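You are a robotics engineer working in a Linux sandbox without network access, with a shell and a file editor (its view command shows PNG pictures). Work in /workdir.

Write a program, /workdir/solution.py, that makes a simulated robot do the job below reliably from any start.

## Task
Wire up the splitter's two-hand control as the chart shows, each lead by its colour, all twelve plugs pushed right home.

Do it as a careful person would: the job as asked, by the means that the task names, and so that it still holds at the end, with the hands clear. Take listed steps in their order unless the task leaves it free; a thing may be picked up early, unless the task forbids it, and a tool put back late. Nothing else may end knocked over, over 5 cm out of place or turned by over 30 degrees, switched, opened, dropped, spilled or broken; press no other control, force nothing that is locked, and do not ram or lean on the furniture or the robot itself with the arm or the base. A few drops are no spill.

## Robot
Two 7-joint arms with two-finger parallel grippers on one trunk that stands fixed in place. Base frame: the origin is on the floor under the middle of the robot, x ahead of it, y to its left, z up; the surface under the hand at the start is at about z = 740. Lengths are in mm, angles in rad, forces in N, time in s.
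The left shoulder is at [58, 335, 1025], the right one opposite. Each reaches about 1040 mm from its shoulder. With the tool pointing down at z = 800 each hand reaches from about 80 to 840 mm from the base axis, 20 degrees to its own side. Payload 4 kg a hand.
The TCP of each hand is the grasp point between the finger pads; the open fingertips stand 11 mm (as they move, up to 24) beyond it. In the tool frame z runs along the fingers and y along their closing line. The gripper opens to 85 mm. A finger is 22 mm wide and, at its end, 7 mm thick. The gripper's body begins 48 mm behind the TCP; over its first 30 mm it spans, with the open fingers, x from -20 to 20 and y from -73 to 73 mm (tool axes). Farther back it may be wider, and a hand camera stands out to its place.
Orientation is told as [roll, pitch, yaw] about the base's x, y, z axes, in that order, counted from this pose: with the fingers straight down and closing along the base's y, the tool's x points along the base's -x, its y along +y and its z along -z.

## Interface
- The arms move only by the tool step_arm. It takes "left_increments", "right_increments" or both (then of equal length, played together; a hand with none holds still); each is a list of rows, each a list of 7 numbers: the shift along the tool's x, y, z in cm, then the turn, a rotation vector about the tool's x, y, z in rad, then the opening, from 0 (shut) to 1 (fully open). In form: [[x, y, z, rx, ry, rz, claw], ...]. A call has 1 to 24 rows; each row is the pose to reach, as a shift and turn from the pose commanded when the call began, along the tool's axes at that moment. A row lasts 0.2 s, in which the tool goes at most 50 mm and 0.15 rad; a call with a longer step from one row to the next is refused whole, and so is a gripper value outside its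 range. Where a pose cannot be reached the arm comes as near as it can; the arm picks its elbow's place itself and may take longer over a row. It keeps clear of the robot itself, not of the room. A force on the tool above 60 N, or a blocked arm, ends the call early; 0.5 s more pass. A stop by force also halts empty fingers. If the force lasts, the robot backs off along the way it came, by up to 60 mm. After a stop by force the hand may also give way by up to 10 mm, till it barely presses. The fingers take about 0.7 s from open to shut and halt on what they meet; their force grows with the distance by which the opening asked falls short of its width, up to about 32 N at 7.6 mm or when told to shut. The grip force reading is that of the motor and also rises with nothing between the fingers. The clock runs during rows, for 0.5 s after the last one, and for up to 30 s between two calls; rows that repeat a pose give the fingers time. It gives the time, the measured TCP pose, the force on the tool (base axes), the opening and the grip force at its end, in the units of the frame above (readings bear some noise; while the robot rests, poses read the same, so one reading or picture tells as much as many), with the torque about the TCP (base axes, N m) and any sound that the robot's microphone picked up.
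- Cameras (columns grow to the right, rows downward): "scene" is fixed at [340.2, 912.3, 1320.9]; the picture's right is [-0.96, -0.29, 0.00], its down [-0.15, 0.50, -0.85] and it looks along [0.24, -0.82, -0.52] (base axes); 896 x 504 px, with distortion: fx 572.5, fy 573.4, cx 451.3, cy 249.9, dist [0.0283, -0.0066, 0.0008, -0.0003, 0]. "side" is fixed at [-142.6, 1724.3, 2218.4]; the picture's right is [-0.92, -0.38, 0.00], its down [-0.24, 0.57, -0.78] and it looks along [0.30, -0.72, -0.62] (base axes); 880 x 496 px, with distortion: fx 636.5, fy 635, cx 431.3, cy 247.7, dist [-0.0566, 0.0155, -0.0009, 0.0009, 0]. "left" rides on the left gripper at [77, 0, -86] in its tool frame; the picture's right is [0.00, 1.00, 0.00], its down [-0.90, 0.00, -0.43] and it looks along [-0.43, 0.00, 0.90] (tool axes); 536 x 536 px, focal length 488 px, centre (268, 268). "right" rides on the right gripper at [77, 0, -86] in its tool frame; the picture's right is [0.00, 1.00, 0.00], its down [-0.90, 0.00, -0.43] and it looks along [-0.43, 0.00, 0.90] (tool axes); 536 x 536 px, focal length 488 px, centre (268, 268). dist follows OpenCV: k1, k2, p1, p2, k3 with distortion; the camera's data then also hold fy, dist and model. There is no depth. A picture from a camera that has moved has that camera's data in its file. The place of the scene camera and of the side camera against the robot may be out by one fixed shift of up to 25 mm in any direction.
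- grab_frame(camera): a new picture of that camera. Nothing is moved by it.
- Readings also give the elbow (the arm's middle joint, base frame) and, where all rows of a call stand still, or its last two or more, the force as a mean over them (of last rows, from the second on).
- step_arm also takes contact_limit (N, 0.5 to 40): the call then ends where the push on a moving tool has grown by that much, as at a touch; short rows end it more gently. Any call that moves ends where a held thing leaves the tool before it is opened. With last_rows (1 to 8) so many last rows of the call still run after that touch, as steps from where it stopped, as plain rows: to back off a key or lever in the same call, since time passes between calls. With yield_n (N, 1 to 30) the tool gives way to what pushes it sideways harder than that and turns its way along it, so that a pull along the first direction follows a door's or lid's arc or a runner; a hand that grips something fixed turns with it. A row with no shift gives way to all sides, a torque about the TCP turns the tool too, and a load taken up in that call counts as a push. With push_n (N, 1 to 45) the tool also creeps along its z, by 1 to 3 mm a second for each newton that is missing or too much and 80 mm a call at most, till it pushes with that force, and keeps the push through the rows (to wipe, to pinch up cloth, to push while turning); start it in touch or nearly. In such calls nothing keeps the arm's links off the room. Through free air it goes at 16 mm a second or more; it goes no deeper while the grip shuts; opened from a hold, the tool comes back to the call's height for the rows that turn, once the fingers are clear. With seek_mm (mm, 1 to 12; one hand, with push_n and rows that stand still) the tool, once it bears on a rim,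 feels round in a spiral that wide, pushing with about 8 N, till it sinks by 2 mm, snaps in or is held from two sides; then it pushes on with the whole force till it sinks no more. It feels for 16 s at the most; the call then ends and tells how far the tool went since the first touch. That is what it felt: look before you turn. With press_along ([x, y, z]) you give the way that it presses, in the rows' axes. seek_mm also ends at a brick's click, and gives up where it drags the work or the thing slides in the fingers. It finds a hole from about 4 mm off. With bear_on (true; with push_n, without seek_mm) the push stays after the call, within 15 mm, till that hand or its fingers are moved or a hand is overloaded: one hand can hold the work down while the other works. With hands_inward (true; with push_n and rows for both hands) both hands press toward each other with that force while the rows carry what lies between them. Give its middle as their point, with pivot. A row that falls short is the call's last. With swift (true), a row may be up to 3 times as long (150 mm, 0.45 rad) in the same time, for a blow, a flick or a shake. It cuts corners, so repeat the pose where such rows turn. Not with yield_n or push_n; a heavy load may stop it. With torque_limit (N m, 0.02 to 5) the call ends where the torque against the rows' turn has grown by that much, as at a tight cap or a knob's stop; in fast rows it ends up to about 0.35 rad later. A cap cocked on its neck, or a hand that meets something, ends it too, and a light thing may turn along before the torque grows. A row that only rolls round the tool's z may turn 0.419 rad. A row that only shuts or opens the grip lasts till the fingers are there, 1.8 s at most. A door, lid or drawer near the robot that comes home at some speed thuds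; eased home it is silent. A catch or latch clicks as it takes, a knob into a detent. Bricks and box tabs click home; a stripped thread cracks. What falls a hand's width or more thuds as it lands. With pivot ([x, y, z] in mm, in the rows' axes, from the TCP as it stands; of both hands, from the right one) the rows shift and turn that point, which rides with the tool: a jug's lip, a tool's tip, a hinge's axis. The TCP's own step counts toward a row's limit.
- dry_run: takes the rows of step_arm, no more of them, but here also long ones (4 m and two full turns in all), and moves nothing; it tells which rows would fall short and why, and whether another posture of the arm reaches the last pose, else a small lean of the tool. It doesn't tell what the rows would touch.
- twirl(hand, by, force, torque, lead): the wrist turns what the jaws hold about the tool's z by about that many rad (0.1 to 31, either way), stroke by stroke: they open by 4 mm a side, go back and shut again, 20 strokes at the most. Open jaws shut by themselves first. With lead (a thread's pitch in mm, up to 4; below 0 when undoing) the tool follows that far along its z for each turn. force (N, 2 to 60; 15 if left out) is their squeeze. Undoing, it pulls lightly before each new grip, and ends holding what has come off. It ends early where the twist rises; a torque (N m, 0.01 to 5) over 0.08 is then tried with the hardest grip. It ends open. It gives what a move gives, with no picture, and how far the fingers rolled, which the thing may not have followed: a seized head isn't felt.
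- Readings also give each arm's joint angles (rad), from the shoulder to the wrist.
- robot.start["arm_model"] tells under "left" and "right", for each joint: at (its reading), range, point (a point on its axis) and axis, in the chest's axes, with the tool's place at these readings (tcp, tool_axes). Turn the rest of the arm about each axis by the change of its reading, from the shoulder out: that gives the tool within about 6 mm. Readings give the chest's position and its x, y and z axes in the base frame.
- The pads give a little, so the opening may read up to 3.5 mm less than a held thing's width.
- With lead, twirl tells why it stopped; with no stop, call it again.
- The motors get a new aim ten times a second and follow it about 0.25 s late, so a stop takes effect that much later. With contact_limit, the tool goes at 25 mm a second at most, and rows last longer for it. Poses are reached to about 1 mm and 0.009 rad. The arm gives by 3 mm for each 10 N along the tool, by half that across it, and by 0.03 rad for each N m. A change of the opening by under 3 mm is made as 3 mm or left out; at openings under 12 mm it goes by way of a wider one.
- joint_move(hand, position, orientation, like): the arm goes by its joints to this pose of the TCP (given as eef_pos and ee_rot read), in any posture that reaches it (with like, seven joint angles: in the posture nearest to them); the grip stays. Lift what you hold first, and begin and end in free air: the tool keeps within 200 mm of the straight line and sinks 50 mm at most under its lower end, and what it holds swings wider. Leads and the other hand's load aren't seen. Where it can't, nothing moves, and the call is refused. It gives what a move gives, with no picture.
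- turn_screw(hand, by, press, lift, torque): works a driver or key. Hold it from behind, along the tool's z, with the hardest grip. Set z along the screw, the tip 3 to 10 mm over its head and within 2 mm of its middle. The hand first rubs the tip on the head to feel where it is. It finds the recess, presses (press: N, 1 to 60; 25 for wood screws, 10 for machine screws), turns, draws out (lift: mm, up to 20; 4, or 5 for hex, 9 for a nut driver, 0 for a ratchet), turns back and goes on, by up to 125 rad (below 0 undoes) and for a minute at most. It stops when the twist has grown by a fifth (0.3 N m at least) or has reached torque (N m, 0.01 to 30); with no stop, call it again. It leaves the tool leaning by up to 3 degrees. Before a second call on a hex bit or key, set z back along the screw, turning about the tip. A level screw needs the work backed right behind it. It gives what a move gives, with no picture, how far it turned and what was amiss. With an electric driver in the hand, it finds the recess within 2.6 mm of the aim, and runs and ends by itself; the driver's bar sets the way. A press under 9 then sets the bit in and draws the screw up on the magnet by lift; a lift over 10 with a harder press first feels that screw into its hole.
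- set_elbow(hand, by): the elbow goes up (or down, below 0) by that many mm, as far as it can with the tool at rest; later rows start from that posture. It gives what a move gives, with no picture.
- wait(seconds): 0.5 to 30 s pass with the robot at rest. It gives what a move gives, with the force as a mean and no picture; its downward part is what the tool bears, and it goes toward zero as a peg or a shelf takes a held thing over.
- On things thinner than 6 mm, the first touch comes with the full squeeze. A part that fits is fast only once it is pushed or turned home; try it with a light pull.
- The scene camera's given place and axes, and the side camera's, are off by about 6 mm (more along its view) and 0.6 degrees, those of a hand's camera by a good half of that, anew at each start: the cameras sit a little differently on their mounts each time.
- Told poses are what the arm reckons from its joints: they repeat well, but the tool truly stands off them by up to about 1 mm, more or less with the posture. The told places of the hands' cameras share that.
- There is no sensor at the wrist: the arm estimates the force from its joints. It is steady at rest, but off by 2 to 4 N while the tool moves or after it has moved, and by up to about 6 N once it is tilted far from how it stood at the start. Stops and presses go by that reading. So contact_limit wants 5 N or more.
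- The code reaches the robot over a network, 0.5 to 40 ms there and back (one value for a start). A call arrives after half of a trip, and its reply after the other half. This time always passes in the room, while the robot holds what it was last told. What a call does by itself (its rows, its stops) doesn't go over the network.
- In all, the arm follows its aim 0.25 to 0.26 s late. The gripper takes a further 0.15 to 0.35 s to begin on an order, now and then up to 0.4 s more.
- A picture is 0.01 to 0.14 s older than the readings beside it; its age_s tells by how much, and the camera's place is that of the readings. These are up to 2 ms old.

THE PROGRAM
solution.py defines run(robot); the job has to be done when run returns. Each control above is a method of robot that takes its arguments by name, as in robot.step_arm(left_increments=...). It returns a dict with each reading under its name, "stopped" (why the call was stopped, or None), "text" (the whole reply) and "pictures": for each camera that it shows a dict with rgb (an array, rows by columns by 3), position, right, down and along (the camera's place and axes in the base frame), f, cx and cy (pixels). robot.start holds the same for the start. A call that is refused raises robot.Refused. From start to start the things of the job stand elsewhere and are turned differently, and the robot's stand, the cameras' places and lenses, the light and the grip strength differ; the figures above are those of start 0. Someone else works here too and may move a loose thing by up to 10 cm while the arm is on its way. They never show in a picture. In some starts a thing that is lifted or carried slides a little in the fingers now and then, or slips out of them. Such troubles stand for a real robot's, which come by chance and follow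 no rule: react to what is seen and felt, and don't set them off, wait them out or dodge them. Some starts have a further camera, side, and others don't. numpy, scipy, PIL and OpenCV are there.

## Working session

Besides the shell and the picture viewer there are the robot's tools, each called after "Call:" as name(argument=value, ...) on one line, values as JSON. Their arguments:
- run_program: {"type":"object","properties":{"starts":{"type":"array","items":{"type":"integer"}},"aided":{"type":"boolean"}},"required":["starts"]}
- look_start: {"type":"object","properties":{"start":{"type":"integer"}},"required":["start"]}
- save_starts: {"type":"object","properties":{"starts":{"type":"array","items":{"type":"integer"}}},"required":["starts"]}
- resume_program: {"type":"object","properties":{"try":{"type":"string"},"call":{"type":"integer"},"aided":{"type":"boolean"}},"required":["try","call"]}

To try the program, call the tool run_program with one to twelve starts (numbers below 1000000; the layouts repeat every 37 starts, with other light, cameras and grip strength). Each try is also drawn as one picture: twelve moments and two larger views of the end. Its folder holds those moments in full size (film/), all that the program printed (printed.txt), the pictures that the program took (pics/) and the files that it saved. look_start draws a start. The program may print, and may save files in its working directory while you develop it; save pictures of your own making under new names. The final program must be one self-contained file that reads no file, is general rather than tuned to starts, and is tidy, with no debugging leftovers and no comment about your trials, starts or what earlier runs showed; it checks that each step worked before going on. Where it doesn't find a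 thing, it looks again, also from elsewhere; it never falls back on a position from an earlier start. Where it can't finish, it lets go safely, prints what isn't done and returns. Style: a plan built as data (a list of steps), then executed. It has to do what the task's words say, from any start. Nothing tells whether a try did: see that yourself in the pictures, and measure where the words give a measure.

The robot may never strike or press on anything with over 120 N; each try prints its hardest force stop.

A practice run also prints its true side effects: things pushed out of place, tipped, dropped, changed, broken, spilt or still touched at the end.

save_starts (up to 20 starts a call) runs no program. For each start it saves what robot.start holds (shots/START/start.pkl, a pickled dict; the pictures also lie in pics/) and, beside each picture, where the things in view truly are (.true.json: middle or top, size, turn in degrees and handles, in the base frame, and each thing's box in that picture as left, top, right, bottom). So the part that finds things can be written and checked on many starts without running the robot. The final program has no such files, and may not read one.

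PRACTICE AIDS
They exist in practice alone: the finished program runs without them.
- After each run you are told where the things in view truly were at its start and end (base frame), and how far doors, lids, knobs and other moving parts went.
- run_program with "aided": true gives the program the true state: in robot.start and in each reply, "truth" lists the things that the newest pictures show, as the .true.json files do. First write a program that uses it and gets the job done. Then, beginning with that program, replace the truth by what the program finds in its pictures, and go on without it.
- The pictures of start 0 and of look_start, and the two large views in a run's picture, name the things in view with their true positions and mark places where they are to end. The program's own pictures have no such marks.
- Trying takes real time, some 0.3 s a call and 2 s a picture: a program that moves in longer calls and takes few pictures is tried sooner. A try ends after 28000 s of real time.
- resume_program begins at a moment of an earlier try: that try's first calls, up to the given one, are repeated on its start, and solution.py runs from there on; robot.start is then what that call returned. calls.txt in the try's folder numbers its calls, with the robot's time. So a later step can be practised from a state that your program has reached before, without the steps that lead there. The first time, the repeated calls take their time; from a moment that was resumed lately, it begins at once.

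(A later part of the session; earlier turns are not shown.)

```bash
cd /workdir; sed -n 1,270p src/p6*
```

```text
# ------------------------------------------------------------------ the job

# Joint angles with the elbows out and the last joint in the middle of its range; alike for both arms.
POSTURE = (-0.8, 0.75, -1.71, 1.39, -2.37, -1.79, -0.75)
WATCHING_POSTURE = (-0.6, 1.2, -2.1, 1.6, -2.2, -1.5, 0.3)
# A lead is held up here while it changes hands, and its free plug then hangs about that far below.
HANGER, DROP = np.array([480.0, 0.0, 1340.0]), 365.0
# The rows that a hanging lead needs for one swing; a move evened out over as many leaves it still.
SWING = 6
# A plug is held lengthwise with the fingers at a slant to it (degrees), so that its cable passes the wrist.
LEAN, LEAST_SLANT, MOST_SLANT = 36.0, 28.0, 38.0
# Where the pin taps for its hole, forward and aside of the aim.
TAPS = ((0, 0), (1.5, 0), (-1.5, 0), (3, 0), (-3, 0), (0.7, 1.4), (0.7, -1.4), (-0.7, 1.4), (-0.7, -1.4),
        (4.5, 0), (-4.5, 0))
# How far the arm gives under each newton of a press, upward and backward.
GIVE = (0.55, 0.07)


def lengthwise(slant, middle=(0, 0, 20.5)):
    """A plug held lengthwise, in the tool's axes."""
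    return Plug(middle, [np.sin(np.radians(slant)), 0, np.cos(np.radians(slant))])


BY_BODY, BY_NECK = lengthwise(LEAN), lengthwise(LEAN, (20, 0, 37))
# The tries to press a plug home: a fresh grasp or None, the force and the rocking angle.
PRESSES = ((None, 22, 3), (None, 24, 6), (BY_BODY, 26, 3), (None, 30, 6), (BY_NECK, 36, 3), (None, 44, 4.5))


def slant_of(held):
    return np.degrees(np.arctan2(held.axis[0], held.axis[2]))


def pinched(plug, hand_pose):
    """A plug in the tool's axes once the fingers have shut on it."""
    plug = plug.into(*hand_pose)
    return Plug(plug.middle * [1, 0, 1], plug.axis * [1, 0, 1], plug.score)


def holding_pose(held, target, heading):
    """The pose of a hand that puts the plug which it holds in the target's place."""
    axes = attitude(heading, slant_of(held))
    bend = np.cross(axes @ held.axis, target.axis)
    axes = turn(unit(bend + 1e-12) * np.arctan2(np.linalg.norm(bend), axes @ held.axis @ target.axis)) @ axes
    return target.middle - axes @ held.middle, axes


def ways_in(hand, plug):
    """The headings from which to take a hanging plug, best first; its pin should not point at the hand."""
    def cost(heading):
        away, aside = (np.degrees(plug.axis @ toward(heading + quarter)) for quarter in (0, 90))
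        return min(away - 1, 0) ** 2 + (aside / 10) ** 2 + ((heading * SIDE[hand] + 65) / 25) ** 2

    return sorted(SIDE[hand] * np.arange(-110, 11, 10), key=cost)


def on_body(opening):
    return 13 < opening < 15.8


class Wiring:
    """What the robot knows of the bench and of its hands, and the steps that it can take."""

    def __init__(self, robot):
        self.arms = Arms(robot)
        self.board = self.chart = None
        self.held = dict.fromkeys(SIDE)
        self.ready = set()  # the hands whose plugs are held fit for plugging
        self.seated, self.doubtful = set(), set()
        self.missed = []  # where the fingers have shut in vain

    # -------------------------------------------------------------- looking round

    def look_from(self, place, heading=0.0, lean=0.0, centre=0.0):
        """A view from each hand; the right hand's pose mirrors the left one's."""
        self.arms.travel({hand: [(np.multiply(place, [1, side, 1]) + [0.0, centre, 0], attitude(heading * side, lean))]
                          for hand, side in SIDE.items()})
        return [self.arms.look(hand) for hand in SIDE]

    def park(self):
        """Bring the empty hands up over their own sides of the bench, open and in the working posture."""
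        for hand, side in SIDE.items():
            if self.held[hand] is None:
                place, axes = self.arms.aim[hand]
                if place[2] < 890:
                    self.arms.go(hand, (place + unit(UP - axes[:, 2]) * (930 - place[2]), axes))
                self.arms.set_opening(hand, 85)
                self.arms.swing_to(hand, [470, 330 * side, 1100], attitude(0), POSTURE)

    def survey_board(self):
        """Find the board, and with it how the two cameras truly sit."""
        for x, y in ((470, 160), (420, 130), (540, 200)):
            views = self.look_from([x, y, 1060])
            rough = find_board(views)
            if rough:
                front, centre = rough.origin[:2]
                views += self.look_from([front - 30, 140, 940], -10, 20, centre)
                views += self.look_from([front + 10, 130, 905], -55, 20, centre)
                fitted = fit_board(views, rough)
                if fitted:
                    self.board, self.arms.mounts = fitted
                    return
        raise Trouble("the board was not found")

    def read_wiring(self):
        front, centre = self.board.origin[:2]
        for back, y, heading in ((30, 130, -14), (90, 110, -3), (90, 200, -25)):
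            views = self.look_from([front - back, y, 1160], heading, 39, centre)
            readings = [reading for reading in map(read_chart, views) if reading]
            if readings and readings[0] == readings[-1]:
                self.chart = readings[0]
                return
        raise Trouble("the chart could not be read")

    # -------------------------------------------------------------- taking a lead from the bench

    def best_grasp(self, views, colour):
        grasps = [grasp for view in views
                  for grasp in lying_grasps(view, find_lying(view, colour, self.board), self.board)]
        return min(grasps, default=None,
                   key=lambda grasp: grasp.cost + 0.3 * sum(np.linalg.norm(grasp.point - p) < 15 for p in self.missed))

    def spot_lead(self, colour):
        """The plug with the best grasp that is seen from high above the bench."""
        for x, y in ((470, 330), (450, 500), (400, 130), (560, 300), (380, 330)):
            grasp = self.best_grasp(self.look_from([x, y, 1100]), colour)
            if grasp:
                return grasp.plug
        raise Trouble("it was not found")

    def way_round(self, hand, place, heading, lean=0.0):
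        """A path for fingers that point down, which turns the way round that the last joint allows."""
        start, axes = self.arms.aim[hand]
        now, joint = heading_of(-axes[:, 0]), SIDE[hand] * np.degrees(self.arms.joints(hand)[6])
        heading = now + joint - np.clip((joint + now - heading + 180) % 360 - 180, -170, 170)
        return ((start + place) / 2, attitude((now + heading) / 2, lean / 2)), (place, attitude(heading, lean))

    def pick_up(self, colour):
        """Pinch a lying plug from above; if neither is free, pull the lead clear by its cable instead."""
        self.park()
        plug = self.spot_lead(colour)
        hand = "left" if plug.middle[1] > 0 else "right"
        heading = heading_of(-plug.axis)
        beside = plug.middle + 150 * UP + 55 * toward(heading + 90 * SIDE[hand])
        self.arms.go(hand, *self.way_round(hand, beside, heading))
        first = self.arms.look(hand)
        grasp = self.best_grasp([first], colour)
        if grasp is None:
            self.missed.append(plug.at(29))
            raise Trouble("it is no longer there")
        _, point, plug, opening, by_body = grasp
        self.arms.set_opening(hand, opening)
        self.arms.go(hand, *self.way_round(hand, point + 95 * UP, heading_of(-plug.axis)))
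        second, axes = self.arms.look(hand), self.arms.aim[hand][1]
        found, miss = merge_sightings([first, second], [plug, sight_plug([second], colour, plug, shift=1.5, depth=3)])
        note(f"lying {found.middle.round(1)} {found.axis.round(2)} {found.score:.2f} {miss:.1f} {by_body} {opening}")
        if found.score < GOOD_FIT - 0.05 or miss > 2.5:
            self.missed.append(point)
            raise Trouble("its plug has moved")
        place = point + found.middle - plug.middle
        place[2] = 19 + (place[2] if place[2] > TABLE_Z + 11 else TABLE_Z + PLUG_RADIUS - 1.5 * (not by_body))
        self.arms.go(hand, (place + 22 * UP, axes), speed=150)
        self.arms.feel(hand, (place, axes), 8)
        if on_body(self.arms.grip(hand, 0)) and by_body:
            self.held[hand] = pinched(found, self.arms.pose(hand))
            return
        self.missed.append(point)
        if not by_body:
            away = np.array([0, 45.0 * SIDE[hand], 0])
            self.arms.go(hand, (place + 90 * UP, axes), (place + away + 15 * UP, axes), speed=120)
        self.arms.grip(hand, opening)

    # -------------------------------------------------------------- changing hands

    def hanger_pose(self, holder):
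        heading = -60 * SIDE[holder]
        return HANGER - 30 * toward(heading), attitude(heading, 55)

    def watching_pose(self, hand, heading):
        return HANGER - (DROP - 115) * UP - 125 * toward(heading * SIDE[hand]), attitude(heading * SIDE[hand], 34)

    def hold_up(self, holder):
        """Raise a plug till the whole lead hangs free over the place where it was, and carry it to the middle."""
        place, axes = self.arms.aim[holder]
        if place[2] < 1200:
            top = np.array([np.clip(place[0], 470, 580), place[1], 1290])
            self.arms.go(holder, (place + 70 * UP, axes), *self.way_round(holder, top, -15 * SIDE[holder], 50),
                         speed=170, ease=SWING)
        self.arms.go(holder, self.hanger_pose(holder), ease=SWING)

    def still_view(self, hand):
        """A view taken once nothing swings in it any more."""
        view = self.arms.look(hand)
        for _ in range(12):
            self.arms.wait(2.9)
            view, before = self.arms.look(hand), view
            if (np.abs(cv2.GaussianBlur(view.rgb - before.rgb, (0, 0), 2.5)).max(-1) > 0.08).sum() < 80:
                break
        return view

    def watch_hanging(self, hand, colour):
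        """Look at the hanging plug from three sides."""
        self.arms.set_opening(hand, 60)
        self.arms.swing_to(hand, *self.watching_pose(hand, -105), WATCHING_POSTURE)
        views = [self.still_view(hand)]
        for heading in (-75, -45):
            self.arms.go(hand, self.watching_pose(hand, heading))
            views.append(self.arms.look(hand))
        plug = find_hanging(views, colour, HANGER - DROP * UP, (75, 75, 66))
        note(f"hanging {plug.middle.round(1)} {plug.axis.round(2)} {plug.score:.2f}")
        if plug.score < FAIR_FIT:
            raise Trouble("no plug is seen hanging from it")
        return plug, views

    def take_hanging(self, hand, colour):
        """Take the free plug lengthwise while the other hand holds the lead up."""
        self.hold_up(OTHER[hand])
        plug, views = self.watch_hanging(hand, colour)
        headings = ways_in(hand, plug)
        if headings[0] * SIDE[hand] > -55:
            self.arms.elbow_to(hand, 1240)
        for heading in headings:
            back = -toward(heading)
            grasp = lengthwise(np.clip(LEAN + np.degrees(plug.axis @ back), LEAST_SLANT, MOST_SLANT))
            place, axes = holding_pose(grasp, plug, heading)
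            path = (place + 110 * back + 30 * UP, axes), (place + 50 * back, axes)
            if self.arms.reaches(hand, *path, (place, axes)):
                break
        self.arms.go(hand, *path)
        views.append(self.arms.look(hand))
        plug = sight_plug(views, colour, plug, shift=1, depth=1.5, tilt=0.05)
        note(f"hanging {plug.middle.round(1)} {plug.axis.round(2)} {plug.score:.2f} h{heading} s{slant_of(grasp):.0f}")
        self.arms.go(hand, holding_pose(grasp, plug, heading), speed=70)
        if not on_body(self.arms.grip(hand, 0)):
            self.arms.grip(hand, 60)
            self.arms.go(hand, self.arms.shifted(hand, 80 * back))
            raise Trouble("the fingers missed its hanging plug")
        self.held[hand] = pinched(plug, self.arms.pose(hand))
        self.ready.add(hand)

    def let_hang(self, hand):
        """Change places, so that the other hand holds the lead up, and let this hand's plug hang from it."""
        holder, side = OTHER[hand], SIDE[hand]
        level = HANGER - 190 * UP
        self.arms.travel({hand: [(level + [0, 140 * side, 0], attitude(-90 * side, 60))],
                          holder: [(level - [10, 130 * side, 0], attitude(55 * side, 40))]})
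        self.arms.elbow_to(hand, 1190)
        axes = attitude(-90 * side, min(slant_of(self.held[hand]), 86))
        self.arms.travel({hand: [(HANGER - (DROP + 5) * UP - axes @ self.held[hand].middle, axes)],
                          holder: [self.hanger_pose(holder)]})
        self.release(hand, 60)
        self.arms.go(hand, self.arms.shifted(hand, [0, 90 * side, 0]), self.watching_pose(hand, -90))

    def release(self, hand, opening):
        self.arms.grip(hand, opening)
        self.held[hand] = None
        self.ready.discard(hand)

    # -------------------------------------------------------------- plugging

    def heading(self, hand):
        """The way that a hand faces at a socket."""
        return self.board.heading - 25 * SIDE[hand]

    def over(self, hand, mouth, height, held=None):
        """The pose that puts the held plug's tip that high over a socket's mouth."""
        return holding_pose(held or self.held[hand], Plug(mouth + (MIDDLE + height) * UP, -UP), self.heading(hand))

    def depth(self, hand, mouth):
        return (mouth - self.held[hand].out_of(*self.arms.pose(hand)).at(0))[2]
```

```bash
cd /workdir; sed -n 270,520p src/p6*
```

```text
        return (mouth - self.held[hand].out_of(*self.arms.pose(hand)).at(0))[2]

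    def stand_by(self, hand, mouth):
        """A path that keeps this hand's plug, if it has one, clear of a socket but within the cable's reach."""
        place = np.array([self.board.origin[0] - 10, mouth[1] + 220 * SIDE[hand], 0])
        path = [(place + z * UP, attitude(-40 * SIDE[hand], LEAN)) for z in (1010, 950)]
        return {hand: path} if self.held[hand] else {}

    def look_at_held(self, hand):
        """Correct the place of the plug in the fingers; returns the view."""
        view = self.arms.look(hand)
        self.held[hand] = sight_held(view, self.arms.pose(hand), self.held[hand])
        return view

    def press(self, hand, poses):
        stopped = self.arms.play({hand: poses})
        if stopped:
            raise Trouble(stopped)

    def find_hole(self, hand, mouth):
        """Tap round the aim till the pin sinks in."""
        place, axes = self.over(hand, mouth, 0)
        for forward, aside in TAPS:
            spot = place + forward * toward(self.heading(hand)) + aside * toward(self.heading(hand) + 90)
            lifted = np.r_[self.arms.aim[hand][0][:2], place[2] + 3.5]
            self.press(hand, [(lifted, axes), *((spot + z * UP, axes) for z in (3.5, 1, -3, -6.5, -9))])
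            note(f"tap {forward} {aside} {self.depth(hand, mouth):.1f}")
            if self.depth(hand, mouth) > 3.7:
                return True
        return False

    def rock(self, hand, mouth, force, angle):
        """Press the plug down and rock it about its pin, which frees one that is wedged; then ease off."""
        start, axes = self.arms.aim[hand]
        home, pin = np.r_[start[:2], self.over(hand, mouth, -PIN)[0][2]], mouth - 4 * UP
        give = -force * (GIVE[0] * UP + GIVE[1] * toward(self.heading(hand)))
        angles = np.interp(np.arange(0, 4 * angle + 0.1, 1.5), angle * np.array([0, 1, 3, 4]), [0, -angle, angle, 0])
        turns = [turn(np.radians(a) * toward(self.heading(hand) + 90)) for a in angles]
        self.press(hand, [(start + (home + give - start) * k / 3, axes) for k in (1, 2, 3)]
                   + [(pin + by @ (home - pin) + give, by @ axes) for by in turns])
        note(f"rock {force} {angle} {self.depth(hand, mouth):.1f} {self.arms.sounds}")
        self.press(hand, [(np.r_[start[:2], self.arms.pose(hand)[0][2] - 1.5], axes)])

    def press_home(self, hand, mouth):
        """Press harder, and with a fresh grasp, till the plug is heard to snap in or is seen to be home."""
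        for grasp, force, angle in PRESSES:
            if grasp:
                self.look_at_held(hand)
                depth = self.depth(hand, mouth)
                if not 6 < depth < PIN - 1:
                    return depth > 6
                self.arms.grip(hand, 22)
                self.held[hand] = grasp
                self.arms.go(hand, self.over(hand, mouth, -depth), speed=40)
                self.arms.grip(hand, 0)
            self.rock(hand, mouth, force, angle)
            if self.arms.heard("snap"):
                self.rock(hand, mouth, 20, 3)
                return True
        return False

    def plug_in(self, hand, socket, colour):
        """Push this hand's plug home, while the other hand keeps its plug within the cable's reach."""
        mouth = self.board.socket(socket)
        self.arms.travel({hand: [self.over(hand, mouth, z) for z in (130, 35)], **self.stand_by(OTHER[hand], mouth)})
        seen = find_mouth(self.look_at_held(hand), mouth, 3)
        note(f"mouth {socket} {None if seen is None else (seen - mouth).round(1)}")
        mouth = mouth if seen is None else seen
        self.arms.go(hand, self.over(hand, mouth, 4), speed=60)
        self.arms.sounds.clear()
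        self.ready.discard(hand)
        if not (self.find_hole(hand, mouth) and self.press_home(hand, mouth)):
            self.arms.go(hand, self.over(hand, mouth, 45), speed=40)
            raise Trouble(f"its plug did not go into {socket}")
        self.seated.add(socket)
        self.let_go(hand, socket, colour)

    def let_go(self, hand, socket, colour):
        """Leave a plug in its socket and see how it stands."""
        self.release(hand, 28)
        place, axes = self.arms.aim[hand]
        self.arms.go(hand, (place - 60 * axes[:, 2], axes), speed=100)
        self.check(socket, colour, [self.arms.look(hand)])
        self.arms.go(hand, (np.array([490, place[1] + 200 * SIDE[hand], 1020]), attitude(-25 * SIDE[hand], 20)))

    def check(self, socket, colour, views):
        """Doubt a socket whose plug is seen to stand too high, or whose bare hole is seen instead."""
        mouth = self.board.socket(socket)
        fit, height = max(sight_standing(view, colour, mouth) for view in views)
        note("standing", socket, np.round([fit, height], 2))
        if height > 3.3 if fit > GOOD_FIT else any(find_mouth(view, mouth, 2) is not None for view in views):
            self.doubtful.add(socket)
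        else:
            self.doubtful.discard(socket)

    def take_seated(self, hand, socket):
        """Take hold of the plug in a socket."""
        self.park()
        mouth = self.board.socket(socket)
        place, axes = self.over(hand, mouth, -PIN, BY_BODY)
        self.arms.set_opening(hand, 28)
        self.arms.travel({hand: [(place - back * axes[:, 2], axes) for back in (150, 45)],
                          **self.stand_by(OTHER[hand], mouth)})
        self.arms.feel(hand, (place, axes), 12)
        self.doubtful.discard(socket)
        if self.arms.grip(hand, 0) < 13:
            self.seated.discard(socket)
            self.release(hand, 28)
            raise Trouble(f"its plug is no longer in {socket}")
        self.held[hand] = BY_BODY

    def press_again(self, hand, socket, colour):
        self.take_seated(hand, socket)
        self.rock(hand, self.board.socket(socket), 26, 4.5)
        self.let_go(hand, socket, colour)

    def unplug(self, hand, socket):
        self.take_seated(hand, socket)
        self.seated.discard(socket)
        self.arms.go(hand, self.arms.shifted(hand, 60 * UP), speed=30)
        self.ready.add(hand)

    # -------------------------------------------------------------- one lead after another

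    def sockets(self, colour):
        """The socket that each hand sees to."""
        return dict(zip(SIDE, sorted(self.chart[colour], key=lambda name: -SOCKETS[name][1])))

    def feel_grips(self):
        """Note which hands have lost their plugs, or no longer hold them by the body."""
        for hand in SIDE:
            if not on_body(self.arms.opening(hand)):
                self.ready.discard(hand)
            if self.arms.opening(hand) < 2:
                self.held[hand] = None

    def next_step(self, colour):
        """What this lead needs now, as a step; None once both of its plugs are home."""
        sockets = self.sockets(colour)
        to_do = sorted((hand for hand in SIDE if sockets[hand] not in self.seated), key=lambda h: sockets[h] in DEVICES)
        holding = [hand for hand in SIDE if self.held[hand]]
        for hand in SIDE:
            if sockets[hand] in self.doubtful:
                return self.press_again, hand, sockets[hand], colour
        if not to_do:
            return None
        if set(to_do) <= self.ready:
            return self.plug_in, to_do[0], sockets[to_do[0]], colour
        if len(to_do) == 1:
            return self.unplug, OTHER[to_do[0]], sockets[OTHER[to_do[0]]]
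        if len(holding) == 2:
            return self.let_hang, next(hand for hand in holding if hand not in self.ready)
        if holding:
            return self.take_hanging, OTHER[holding[0]], colour
        return self.pick_up, colour

    def recover(self):
        """After a trouble, clear the empty hands away and straighten an arm that has wound itself up."""
        self.arms.wait(1.0)
        self.feel_grips()
        self.park()
        for hand in SIDE:
            if self.held[hand] and self.arms.joints(hand)[1] < 0.2:
                self.arms.swing_to(hand, *self.arms.aim[hand], POSTURE)

    def put_down(self, colour):
        """Lay the lead on the bench, beside the board or, if one of its plugs is in, in front of it."""
        if all(self.held.values()):
            self.let_hang("left")
            self.park()
        for hand in (hand for hand in SIDE if self.held[hand]):
            side, (front, centre) = SIDE[hand], self.board.origin[:2]
            if self.seated & set(self.chart[colour]):
                y = self.board.socket(self.sockets(colour)[hand])[1]
                path = [(front - 125, y, 950), (front - 125, y, 785)]
            else:
                self.hold_up(hand)
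                path = [(x, centre + 350 * side, z) for x, z in ((660, 1250), (660, 1120), (450, 785))]
            self.arms.go(hand, *((np.array(place), attitude(-20 * side, 25)) for place in path), speed=150, ease=SWING)
            self.release(hand, 40)
        self.park()

    def wire(self, colour):
        """Take the next step that this lead needs, again and again, till both of its plugs are home."""
        in_a_row = 0
        for _ in range(16):
            self.feel_grips()
            step = self.next_step(colour)
            if step is None:
                return
            action, *arguments = (self.put_down, colour) if in_a_row == 3 else step
            try:
                action(*arguments)
                in_a_row = 0
            except Trouble as trouble:
                print(f"The {colour} lead: {trouble}.")
                in_a_row = in_a_row % 3 + 1
                self.recover()
        self.put_down(colour)

    def inspect(self):
        """Look over all the plugs that are in."""
        self.park()
        front, centre = self.board.origin[:2]
        views = [view for back, y, heading in ((60, 140, -10), (75, 95, 0), (0, 130, -30))
                 for view in self.look_from([front - back, y, 965], heading, 35, centre)]
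        for colour, sockets in self.chart.items():
            for socket in self.seated.intersection(sockets):
                self.check(socket, colour, views)
        self.park()

    def finish(self):
        """Open whatever is still held, clear the hands away and tell what is not done."""
        for hand in SIDE:
            if self.held[hand]:
                self.release(hand, 40)
        self.park()

    def undone(self):
        return [socket for socket in SOCKETS if socket not in self.seated - self.doubtful]


# ------------------------------------------------------------------ the plan

# The middle ports come first, so that the later plugs go in from outside.
ORDER = ("white", "red", "green", "blue", "yellow", "orange")
PREPARE = [(Wiring.park,), (Wiring.survey_board,), (Wiring.read_wiring,)]
ROUND = [*((Wiring.wire, colour) for colour in ORDER), (Wiring.inspect,)]
PLAN = [*PREPARE, *ROUND, *ROUND, (Wiring.finish,)]


def run(robot):
    job = Wiring(robot)
    robot.job = job  # dev
    for action, *arguments in PLAN:
        robot.colour = "".join(arguments)  # dev
        try:
            action(job, *arguments)
        except Trouble as trouble:
            print(f"{action.__name__}: {trouble}.")
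            if job.chart is None:
                break
    if job.undone():
        print("Not done: no plug is known to be home in", ", ".join(job.undone()))
```

```bash
cd /workdir; cat dev/build.sh dev/m_one.py dev/hook.py dev/mkx.py dev/m_x.py dev/x1.py dev/lib.py dev/sum.py dev/tile.py
```

```text
#!/bin/bash
# build.sh [main.py]  : dev build;  build.sh final : final
cd /workdir
if [ "$1" = final ]; then cat src/p*.py > solution.py; else cat src/p*.py dev/hook.py $1 > solution.py; fi
python -m py_compile solution.py && wc -l solution.py

_run=run
def run(robot):
    _run(Spy(robot))


# ---- dev hook
import pickle, time, os, builtins, traceback
LOG=open('log.txt','a',buffering=1); T0=time.time()
def note(*a): LOG.write('>> '+' '.join(map(str,a))+'\n')
def print(*a): note('PRINT',*a); builtins.print(*a)
class Spy:
    def __init__(s,robot):
        s.r=robot; s.start=robot.start; s.Refused=robot.Refused; s.n=0; s.tag=''; s.last=dict(robot.start); s.truth=None; s.job=None; s.colour=''
    def __getattr__(s,name):
        f=getattr(s.r,name)
        def g(**k):
            st=[x.name for x in traceback.extract_stack()[:-1]]; tag='/'.join([x for x in st[st.index('run')+1:] if x not in('run','look','call','play','move','travel','go','<listcomp>','<dictcomp>','<genexpr>','wire','g','wrap')][-2:])
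            try: o=f(**k)
            except Exception as e:
                s.n+=1; LOG.write(f'#{s.n} {tag} REFUSED {e}\n'); raise
            s.n+=1
            if name=='grab_frame':
                c=k['camera']; s.truth=o.get('truth'); p=dict(o['pictures'][c]); j=s.job
                if 'still_view' in tag and getattr(s,'prev',('',''))[0]==tag and os.path.exists(s.prev[1]): os.remove(s.prev[1])
                s.prev=(tag,f'p{s.n:04d}_{c}.pkl'); p['rgb']=cv2.imencode('.png',np.asarray(p['rgb']))[1]
                pickle.dump({'cam':p,'hand':c,'st':{a:b for a,b in s.last.items() if a not in('pictures','truth','text','arm_model')},'truth':s.truth,'tag':tag,'colour':s.colour,'mount':j and j.arms.mounts.get(c),'board':j and j.board and j.board.pose,'held':j and {h:v and (v.middle,v.axis) for h,v in j.held.items()},'seated':j and set(j.seated)},open(s.prev[1],'wb'))
                tr=' '.join(f"{[round(x) for x in t['centre']]}t{t['tilt']}".replace(' ','') for t in s.truth or [] if t['name']==s.colour+' plug')
                ih=''
                for h in SIDE:
                    if j and j.held.get(h) and tr:
                        e=j.held[h].out_of(*j.arms.pose(h)); t=min((t for t in s.truth if t['name']==s.colour+' plug'),key=lambda t:np.linalg.norm(t['centre']-e.middle))
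                        ih+=f" {h[0]}err{np.round(j.arms.pose(h)[1].T@(t['centre']-e.middle),1).tolist()}t{t['tilt']-np.degrees(np.arccos(abs(e.axis[2]))):+.0f}".replace(', ',',')
                LOG.write(f'#{s.n} pic {c} {tag} {tr}{ih}\n')
            elif name!='dry_run':
                s.last.update(o); hs=[h for h in SIDE if h+'_increments' in k or k.get('hand')==h]
                LOG.write(f"#{s.n} {tag} t={o['time']:.0f}/{time.time()-T0:.0f} "+' | '.join(f"{h[0]} {np.round(o[h+'_eef_pos']).astype(int).tolist()} F{np.round(o[h+'_wrist_force']).astype(int).tolist()} op{o[h+'_opening']} j{np.round(o[h+'_joint angles'],1).tolist()} e{o[h+'_elbow'][2]:.0f}".replace(', ',',') for h in hs)+' '+(o['stopped'] or '')[:110]+' '+str(o.get('heard') or '')+'\n')
                if 'push_n' in k: LOG.write('   '+str([b for a,b in o.items() if 'first touch' in a])+'\n')
            return o
        return g
# mkx.py RUN PIC BODY : dev build that restores the job's state from a saved picture and runs BODY
import sys,pickle,glob,numpy as np,subprocess
run,n,body=sys.argv[1:4]; fs=sorted(glob.glob(f'runs/{run}/p*.pkl')); d=pickle.load(open([f for f in fs if int(f.split('/p')[-1][:4])<=int(n)][-1],'rb'))
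M={}
for f in fs[10:]:
    e=pickle.load(open(f,'rb')); M[e['hand']]=list(map(float,e['mount']))
    if len(M)==2: break
H={h:v and [list(map(float,x)) for x in v] for h,v in d['held'].items()}
open('/tmp/m_x.py','w').write(f'''
def restore(robot):
    spy=Spy(robot); w=Wiring(spy); spy.job=w; a=w.arms; spy.colour={d['colour']!r}
    w.board=Board({list(map(float,d['board']))}); a.mounts={{h:np.array(m) for h,m in {M}.items()}}
    w.chart={{'yellow':('LEFT HAND','B'),'red':('STOP','D'),'green':('VALVE','A'),'blue':('MOTOR','F'),'white':('RAM LIMIT','C'),'orange':('RIGHT HAND','E')}}
    w.seated={d['seated'] or set()}
    for h,v in {H}.items():
        if v: w.held[h]=Plug(*v); a.claw[h]=0.0; w.ready.add(h)
    return w,a
'''+open(body).read())
subprocess.run(['dev/build.sh','/tmp/m_x.py'])

def run(robot):
    spy=Spy(robot); w=Wiring(spy); spy.job=w; a=w.arms; spy.colour='red'; hand='left'
    w.board=Board([583.5889912076665, 50.09894070207474, 739.0366404656983, 0.00036964714914926615]); a.mounts={'left':np.array([-2.075408040304518, 4.384814821201842, 6.762622847941787, 0.0009008220671615294, 0.0013568893085585299, 0.008522772548496942]),'right':np.array([-3.1607215644984588, -1.6026184117508104, 1.415694688933156, -0.0022255317495257546, 0.0032797839590465944, 0.002654935357014383])}
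    w.held[hand]=Plug([0.14752693312720963, -0.0, 20.0475041209937],[0.571462380177395, -0.0, 0.8206282642232027]); a.claw[hand]=0.0
    mouth=w.board.socket('STOP'); heading=w.board.heading-25; fw=toward(heading); sd=toward(heading+90)
    depth=lambda: (mouth - w.held[hand].out_of(*a.pose(hand)).at(0))[2]
    above=lambda h: holding_pose(w.held[hand], upright(mouth + (MIDDLE + h) * UP), heading)
    def tz():
        a.look(hand); t=min((t for t in spy.truth if t['name']=='red plug'),key=lambda t:np.linalg.norm(t['centre']-mouth)); return t['centre'][2],t['tilt']
    def rock(force,reach):
        a.sounds.clear(); z=above(-13.3)[0][2]; p,R=a.aim[hand]; low=np.r_[p[:2],z]; pin=mouth-4*UP; give=-force*(0.55*UP+0.07*fw)
        angs=np.radians(np.interp(np.arange(0,4*reach+.1,1.5),reach*np.array([0,1,3,4]),reach*np.array([0,-1,1,0])))
        rows=[(p+(low+give-p)*k/3,R) for k in (1,2,3)]+[(pin+turn(o*sd)@(low-pin)+give,turn(o*sd)@R) for o in angs]
        a.play({hand:rows}); F=a.force(hand); d=depth(); t=tz(); a.aim[hand]; a.move({hand:[(p,R)]},speed=60,ease=1)
        note('RES   rock',force,reach,round(F@fw),round(F@sd),round(F[2]),round(d,1),a.sounds,t); return bool(a.sounds)
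    def peck(ex):
        for f,s in [(0,0),(1.5,0),(-1.5,0),(3,0),(-3,0),(.7,1.4),(.7,-1.4),(-.7,1.4),(-.7,-1.4),(4.5,0),(-4.5,0)]:
            o=f*fw+s*sd+ex; p,R=above(0); q=a.aim[hand][0]
            a.play({hand:[(np.r_[q[:2],p[2]+3.5],R),(p+o+3.5*UP,R),(p+o+1*UP,R),(p+o-3*UP,R),(p+o-6.5*UP,R)]})
            e=a.pose(hand)[0]-a.aim[hand][0]; note('RES   peck',f,s,round(e@fw,1),round(e@sd,1),round(e[2],1),a.force(hand).round())
            if e[2]<3.3: return True
    for k,(dx,dy,dt) in enumerate([(None,0,None),(0,0,4),(0,0,-4),(2.5,0,-4),(-2.5,0,4),(0,0,7),(0,0,-7),(-2,0,0),(2,0,3),(-2,0,-3),(0,0,0)]):
        if dx is not None:
            a.grip(hand,22); w.held[hand]=lengthwise(34); p,R=above(-13.3)
            a.go(hand,(p+dx*fw,attitude(heading,34+dt)),speed=40); a.grip(hand,0)
            a.go(hand,a.shifted(hand,35*UP),speed=30); a.go(hand,above(4),speed=60); a.look(hand)
        note('RES',dx,dy,dt)
        if not peck(dy*sd): break
        for f,r in ((22,3),(24,6),(26,3),(30,6)):
            if f==26: a.grip(hand,22); w.held[hand]=lengthwise(34); a.go(hand,above(-9),speed=40); a.grip(hand,0)
            home=rock(f,r)
            if home: break
        if not home: break
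def run(robot):
    w,a=restore(robot); hand='right'; mouth=w.board.socket('B'); h=w.board.heading
    w.look_at_held(hand)
    a.go(hand,w.over(hand,mouth,4),speed=60)
    q,R=w.over(hand,mouth,2)
    for pts in ([(18,0),(18,14),(0,14),(-18,14),(-18,-14),(18,-14),(18,0)],[(35,0),(35,25),(20,14),(0,14)],[(35,0),(35,-25),(20,-14),(0,-14)],[(50,0),(50,30),(20,14),(0,14)]):
        a.move({hand:[(q+[x,y,0],R) for x,y in pts]+[(q,R)]},speed=60,ease=1); a.look(hand)
    a.go(hand,w.over(hand,mouth,35),speed=60); a.look(hand)
    a.go(hand,w.over(hand,mouth,4),speed=60)
    w.find_hole(hand,mouth); w.rock(hand,mouth,22,3); a.look(hand); w.rock(hand,mouth,22,3); a.look(hand); a.go(hand,a.shifted(hand,30*UP),speed=40); a.look(hand)
import sys,time,glob,pickle,json; sys.path.insert(0,'/workdir/dev')
exec(''.join(open(f).read() for f in sorted(glob.glob('/workdir/src/p[1-4]*.py'))))
from tile import tile
def PK(f):
    d=pickle.load(open(f,'rb'))
    if np.ndim(d['cam']['rgb'])<3: d['cam']['rgb']=cv2.imdecode(d['cam']['rgb'],1)
    return d
def LV(f,mount=None):
    d=PK(f); m=d.get('mount') if mount is None else mount
    v=View(d.get('hand','left'),d['cam'],np.zeros(6) if m is None else m); v.d=d; v.name=f.split('/')[-1][:-4]; return v
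def u8(v): return (np.clip(v.rgb,0,1)*255).astype(np.uint8)
def draw(v,plugs,crop=None,k=3,col=(0,255,255)):
    im=u8(v); u=v.project(plugs[0].middle) if plugs else np.array([268,268])
    if crop is None: k=1; o=np.zeros(2)
    else:
        crop=int(crop*v.f/np.linalg.norm(plugs[0].middle-v.position)); o=np.round(u-crop); im=cv2.getRectSubPix(im,(2*crop+1,2*crop+1),(float(o[0]+crop),float(o[1]+crop))); k=k/(2*crop+1)
        im=cv2.resize(im,None,fx=k,fy=k,interpolation=cv2.INTER_CUBIC)
    for p in plugs:
        for q in plug_pixels(v,p.middle[None],p.axis[None],OUTLINE.mean(0))[0]:
            q=(q-o+.5)*k-.5; cv2.circle(im,(int(q[0]*8),int(q[1]*8)),7,col,-1,cv2.LINE_AA,3)
    return im
def tl(p): return round(float(np.degrees(np.arccos(-p.axis[2]))),1)
import sys,re,glob
for d in sys.argv[1:]:
    L=open(d+'/log.txt').read().split('\n'); taps=[];rocks=[];st=[];out=[];last=''
    for l in L:
        m=re.match(r'#(\d+)',l)
        if m: n=m.group(1)
        m=re.search(r' t=(\d+)/(\d+)',l)
        if m: last=m.group(0)
        if l.startswith('>> mouth'): taps.append(0); rocks.append('')
        if l.startswith('>> tap'): taps[-1]+=1
        if l.startswith('>> rock') and rocks: rocks[-1]+='s' if 'snap' in l else '.'
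        if l.startswith('>> standing'): st.append('/'.join(re.findall(r'-?\d+\.\d*',l)[-2:]))
        if re.search(r'PRINT|BAD|REFUSED|thud|pop|click|False \d',l): out.append(f'  #{n} '+(l[:170] if l[0]=='>' else l.split()[1]+' '+l[-60:]))
    print(d,last,'taps',''.join(map(str,taps)),' '.join(rocks)); print('  stand',' '.join(st)); print('\n'.join(out[:14]))
import sys, cv2, numpy as np, pickle
def tile(ims,cols,out,size=None,names=None):
    r=[]
    for i,im in enumerate(ims):
        im=np.ascontiguousarray(im)
        if size: im=cv2.resize(im,(size,int(size*im.shape[0]/im.shape[1])),interpolation=cv2.INTER_AREA if size<im.shape[1] else cv2.INTER_CUBIC)
        im=im.copy()
        if names: cv2.putText(im,str(names[i]),(4,16),0,.55,(0,255,255),1,cv2.LINE_AA)
        r.append(im)
    h=max(i.shape[0] for i in r); w=max(i.shape[1] for i in r)
    r=[cv2.copyMakeBorder(i,0,h-i.shape[0],0,w-i.shape[1],cv2.BORDER_CONSTANT) for i in r]
    while len(r)%cols: r.append(r[0]*0)
    cv2.imwrite(out,np.vstack([np.hstack(r[i:i+cols]) for i in range(0,len(r),cols)])[:,:,::-1])
if __name__=='__main__':
    cols=int(sys.argv[1]); size=int(sys.argv[2]); fs=sys.argv[3:]
    ims=[]
    for f in fs:
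        if f.endswith('.pkl'): im=pickle.load(open(f,'rb'))['cam']['rgb']; ims.append(im if im.ndim==3 else cv2.imdecode(im,1))
        else: ims.append(cv2.imread(f)[:,:,::-1])
    tile(ims,cols,'/workdir/view/t.png',size,[f.split('/')[-1].split('.')[0] for f in fs])
```

View /workdir/start0/pics/000_scene.png

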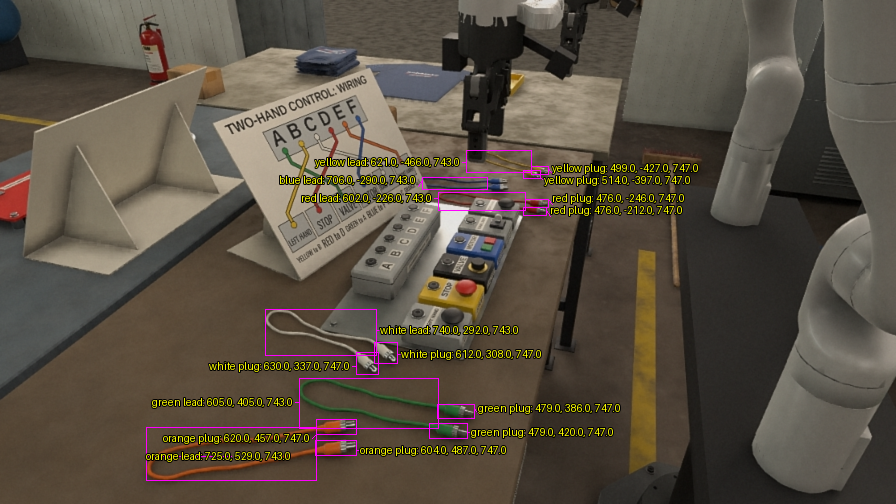

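```bash
cd /workdir; ls runs/019_start34 | head -20; ls runs/019_start34/film; nproc; free -g; df -h /workdir | tail -1; grep -n "pic " runs/019_start34/log.txt | awk '{print $1,$3,$4}' | tail -45 | tr '\n' ';'
```

```text
calls.txt
film
film.png
log.txt
p0004_left.pkl
p0005_right.pkl
p0007_left.pkl
p0008_right.pkl
p0010_left.pkl
p0011_right.pkl
p0013_left.pkl
p0014_right.pkl
p0018_left.pkl
p0019_right.pkl
p0021_left.pkl
p0023_left.pkl
p0032_right.pkl
p0034_right.pkl
p0036_right.pkl
p0039_right.pkl
00_0s.png
01_51s.png
02_76s.png
03_114s.png
04_167s.png
05_237s.png
06_293s.png
07_410s.png
08_566s.png
09_739s.png
10_821s.png
11_918s.png
2
               total        used        free      shared  buff/cache   available
Mem:               3           0           3           0           0           3
Swap:              0           0           0
/dev/vda        252G  3.9G   78G   5% /
538:#445 left plug_in/let_go;544:#450 left spot_lead/look_from;545:#451 right spot_lead/look_from;547:#453 left pick_up;549:#455 left pick_up;557:#462 right watch_hanging/still_view;559:#464 right watch_hanging/still_view;561:#466 right watch_hanging/still_view;563:#468 right watch_hanging/still_view;565:#470 right watch_hanging/still_view;567:#472 right watch_hanging/still_view;569:#474 right watch_hanging/still_view;571:#476 right take_hanging/watch_hanging;573:#478 right take_hanging/watch_hanging;576:#481 right take_hanging;587:#491 left watch_hanging/still_view;589:#493 left watch_hanging/still_view;591:#495 left watch_hanging/still_view;593:#497 left take_hanging/watch_hanging;595:#499 left take_hanging/watch_hanging;598:#502 left take_hanging;603:#506 left plug_in/look_at_held;615:#513 left press_home/look_at_held;627:#523 left watch_hanging/still_view;629:#525 left watch_hanging/still_view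;631:#527 left watch_hanging/still_view;633:#529 left take_hanging/watch_hanging;635:#531 left take_hanging/watch_hanging;638:#534 left take_hanging;643:#538 left plug_in/look_at_held;660:#549 left plug_in/let_go;664:#552 right plug_in/look_at_held;678:#561 right plug_in/let_go;684:#566 left inspect/look_from;685:#567 right inspect/look_from;687:#569 left inspect/look_from;688:#570 right inspect/look_from;690:#572 left inspect/look_from;691:#573 right inspect/look_from;709:#579 left inspect/look_from;710:#580 right inspect/look_from;712:#582 left inspect/look_from;713:#583 right inspect/look_from;715:#585 left inspect/look_from;716:#586 right inspect/look_from;
```

```bash
cd /workdir; python dev/tile.py 3 500 runs/019_start34/p0566_left.pkl runs/019_start34/p0567_right.pkl runs/019_start34/p0413_right.pkl runs/019_start15/$(ls runs/019_start15 | grep left.pkl | tail -3 | head -1) runs/019_start26/$(ls runs/019_start26 | grep left.pkl | tail -3 | head -1) runs/019_start18/$(ls runs/019_start18 | grep left.pkl | tail -3 | head -1)
```

```text
(no output)
```

View /workdir/view/t.png

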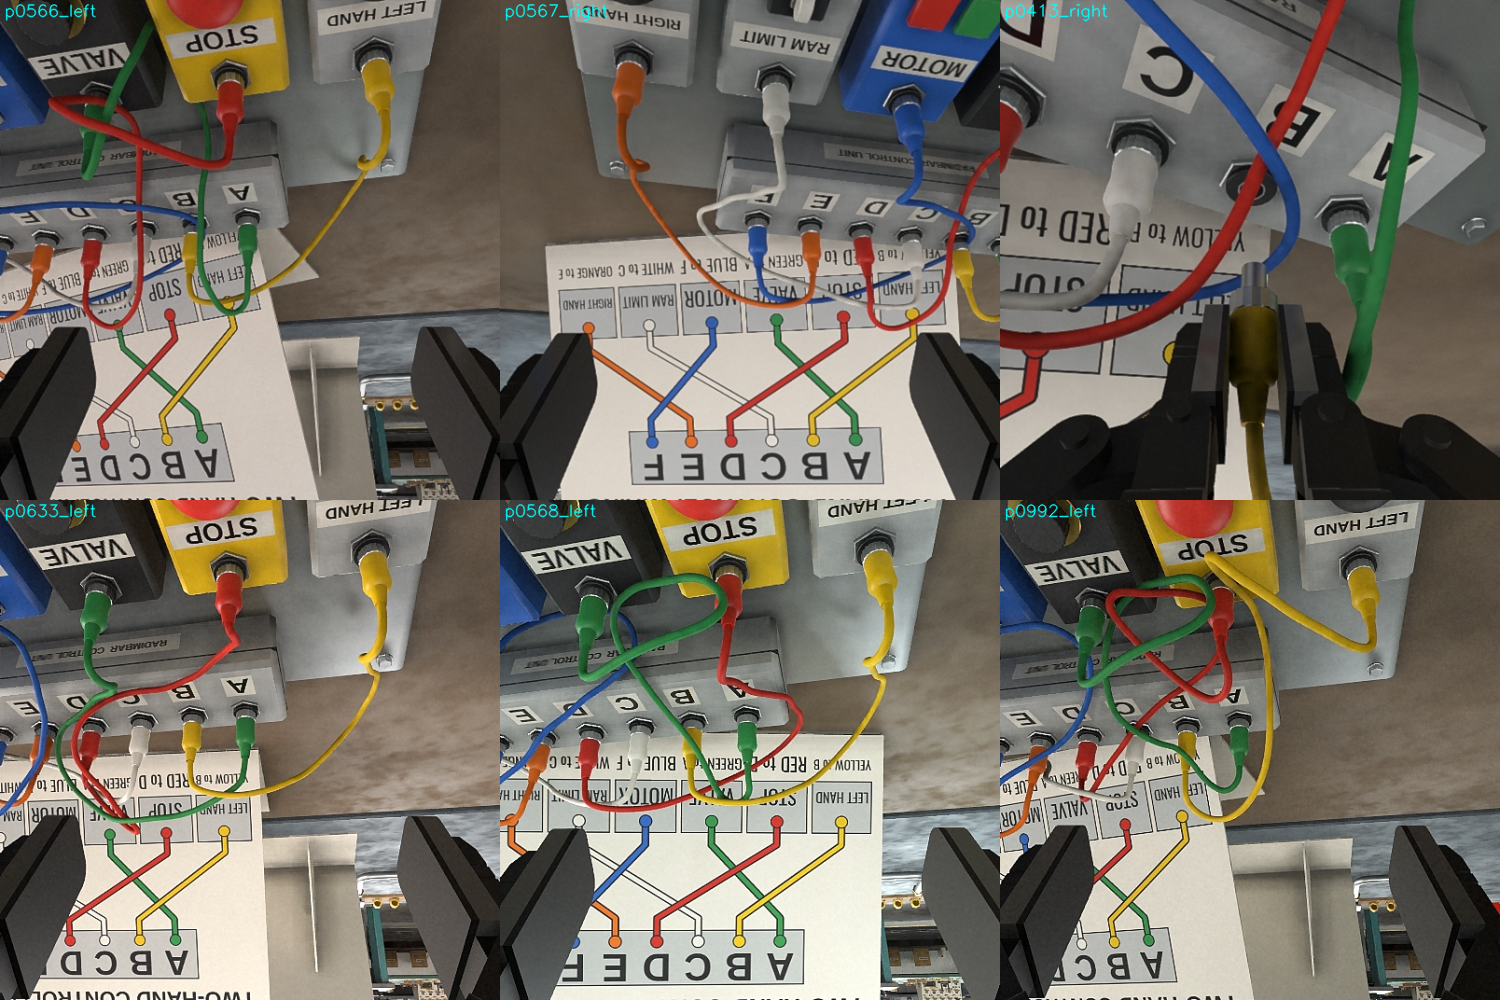

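```bash
cd /workdir; cat dev/t15.py; cat dev/t11.py; cat dev/sim.py | head -60; time python dev/t15.py white runs/018_* runs/019_*
```

```text
exec(open('/workdir/dev/lib.py').read())
H=np.array([480,0,975.]); ims=[]; E=[]
for run in sys.argv[2:]:
    fs=sorted(glob.glob(run+'/p*.pkl')); ds=[pickle.load(open(f,'rb')) for f in fs]; last=None
    for i,d in enumerate(ds):
        if not(d['tag']==ds[i-1]['tag']=='take_hanging/watch_hanging' and d['colour'] in sys.argv[1]): continue
        vs=[LV(f) for f in fs[i-2:i+1]]; c=d['colour']
        T=min((t for t in d['truth'] if t['name']==c+' plug'),key=lambda t:t['centre'][2])
        if last is not None and np.linalg.norm(last-T['centre'])<2: continue
        last=np.array(T['centre']); t0=time.time()
        q=r=find_hanging(vs,c,H,(75,75,66))
        if ds[i+1]['tag']=='take_hanging': r=sight_plug(vs+[LV(fs[i+1])],c,q,1,1.5,.05)
        e=r.middle-T['centre']; E.append([*e,tl(r)-T['tilt'],q.score,time.time()-t0])
        if np.abs(e).max()>2.2 or q.score<1.25 or abs(E[-1][3])>3: print(run[-2:],vs[2].name[:6],c,T['tilt'],(q.middle-T['centre']).round(),e.round(),tl(r),round(q.score,2))
print(len(E),np.mean(E,0).round(2),np.std(E,0).round(2))
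from sim import *
from base1 import att
def tw(h): return np.array([np.cos(np.radians(h)),np.sin(np.radians(h)),0])
h='left'; UP=np.array([0,0,1.])
def elb(q,z):
    p,R,P,_=fk(h,q); s=swivel(h,q)
    while fk(h,q)[2][3][2]>z and s<120: s+=4; q,_=iksw(h,q,p,R,s)
    return q
def run(legs,q):
    out=''
    for n,path in legs:
        if n=='el': q=elb(q,path); continue
        tr,w=follow(h,q,path); q=tr[-1]
        out+=f" | {n} {q[[0,1,2,5,6]].round(1)} j2>{tr[:,1].min():.1f} j4<{tr[:,3].max():.1f} j6<{tr[:,5].max():.1f} e{fk(h,q)[2][3][2]:.0f}"+(f' ERR{w:.0f}' if w>3 else '')
    return q,out.replace('  ',' ')
for HX in (480,520):
  H=np.array([HX,0,1340.]); W=lambda hd:(H-250*UP-125*tw(hd),att(hd,34))
  q0,_=follow(h,[-0.6,1.2,-2.1,1.6,-2.2,-1.5,0.3],[W(-105)]); q0=q0[-1]
  q0,o=run([('v',[W(-75),W(-45)])],q0); print(HX,o)
  for z in (1500,1250,1180):
    for hd,ln,dx in ((-20,57,-50),(10,36,0),(-70,36,15),(-100,50,0)):
        p=H+[dx-10,0,-350]
        q,o=run([('el',z),('take',[(p-110*tw(hd)+30*UP,att(hd,ln)),(p,att(hd,ln))]),('A',[((630,60,960),att(-25,30)),((630,60,830),att(-25,30))])],q0); print(z,hd,o)
import numpy as np
from kin import *
from base1 import att,rpy,unit,ang
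LO=np.array(M['left']['range'])[:,0]; HI=np.array(M['left']['range'])[:,1]
def jac(h,q):
    p,R,P,A=fk(h,q); return p,R,np.vstack([np.cross(A,p-P).T/300,A.T])
def step(h,q,pt,Rt,it=6,W=np.ones(7)):
    q=np.array(q,float)
    for _ in range(it):
        p,R,J=jac(h,q); e=np.r_[(pt-p)/300,Rot.from_matrix(Rt@R.T).as_rotvec()]
        if np.abs(e).max()<2e-4: break
        w=W.copy()
        for k in range(3):
            dq=w*(J.T@np.linalg.solve((J*w)@J.T+1e-4*np.eye(6),e))
            bad=((q+dq>HI)|(q+dq<LO))&(w>0)
            if not bad.any(): break
            w[bad]=0
        dq*=min(1,.3/np.abs(dq).max()); q=np.clip(q+dq,LO,HI)
    p,R,_=jac(h,q); return q,np.linalg.norm(pt-p)+300*ang(R,Rt)
def follow(h,q,path):
    tr=[np.array(q,float)]; worst=0
    for pt,Rt in path:
        pt=np.asarray(pt,float); p,R,_,_=fk(h,tr[-1]); rv=Rot.from_matrix(R.T@Rt).as_rotvec(); n=int(max(np.linalg.norm(pt-p)/20,np.linalg.norm(rv)/.06))+1
        for k in range(1,n+1):
            q,e=step(h,tr[-1],p+(pt-p)*k/n,R@Rot.from_rotvec(rv*k/n).as_matrix()); tr.append(q); worst=max(worst,e)
    return np.array(tr),worst
def iksw(h,q,pt,Rt,sw):
    q=np.array(q,float); pt=np.asarray(pt,float)
    for _ in range(60):
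        p,R,J=jac(h,q); s0=swivel(h,q); g=np.array([(swivel(h,q+1e-4*np.eye(7)[i])-s0)/1e-4 for i in range(7)])/57.3
        e=np.r_[(pt-p)/300,Rot.from_matrix(Rt@R.T).as_rotvec(),(sw-s0)/57.3]; J=np.vstack([J,g])
        dq=J.T@np.linalg.solve(J@J.T+1e-4*np.eye(7),e); dq*=min(1,.25/np.abs(dq).max()); q+=dq
        if np.abs(e).max()<1e-4: break
    return q,np.abs(e).max()
if __name__=='__main__':
    X=np.array([450,0.])
    def holder(s): R=att(-50*s,50); return np.r_[X,1280]-unit(R[:,2]*[1,1,0])*45,R
    q=D['right_joint angles']; R=att(1)
    for path in ([([481,-246,800],R)],[([520,-246,900],R),([500,-200,1150],att(20,30)),holder(-1)],[([440,-120,1100],att(50,50)),([450,-25,940],att(60,55))]):
        tr,w=follow('right',q,path); q=tr[-1]; print(q.round(2),w)
    q=D['left_joint angles']
    for path in ([([400,200,1000],att(-40,25))],[([385,112,930],att(-60,25))],[([487,32,908],att(-60,25))],[([440,110,1080],att(-55,40)),holder(1)],[([470,130,1100],att(-40,30)),([500,170,1000],att(-25,25))]):
        tr,w=follow('left',q,path); q=tr[-1]; print(q.round(2),w)
15 p0069_ white 28 [ 47.  -4. -57.] [ 47.  -4. -57.] 27.4 0.91
18 p0069_ white 28 [ 0.  1. -1.] [ 0.  1. -1.] 25.3 1.07
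18 p0139_ white 30 [ 0.  1. -1.] [ 0.  1. -1.] 30.1 1.07
18 p0185_ white 27 [ 1.  1. -1.] [ 1.  1. -1.] 26.4 1.09
18 p0746_ white 33 [-1. -8. -7.] [-1. -7. -7.] 26.6 1.34
21 [ 2.24 -0.29 -3.85 -0.7   1.52  2.49] [10.14  2.   11.94  1.48  0.3   0.16]
real	0m56.154s
user	0m57.025s
sys	0m4.530s
```

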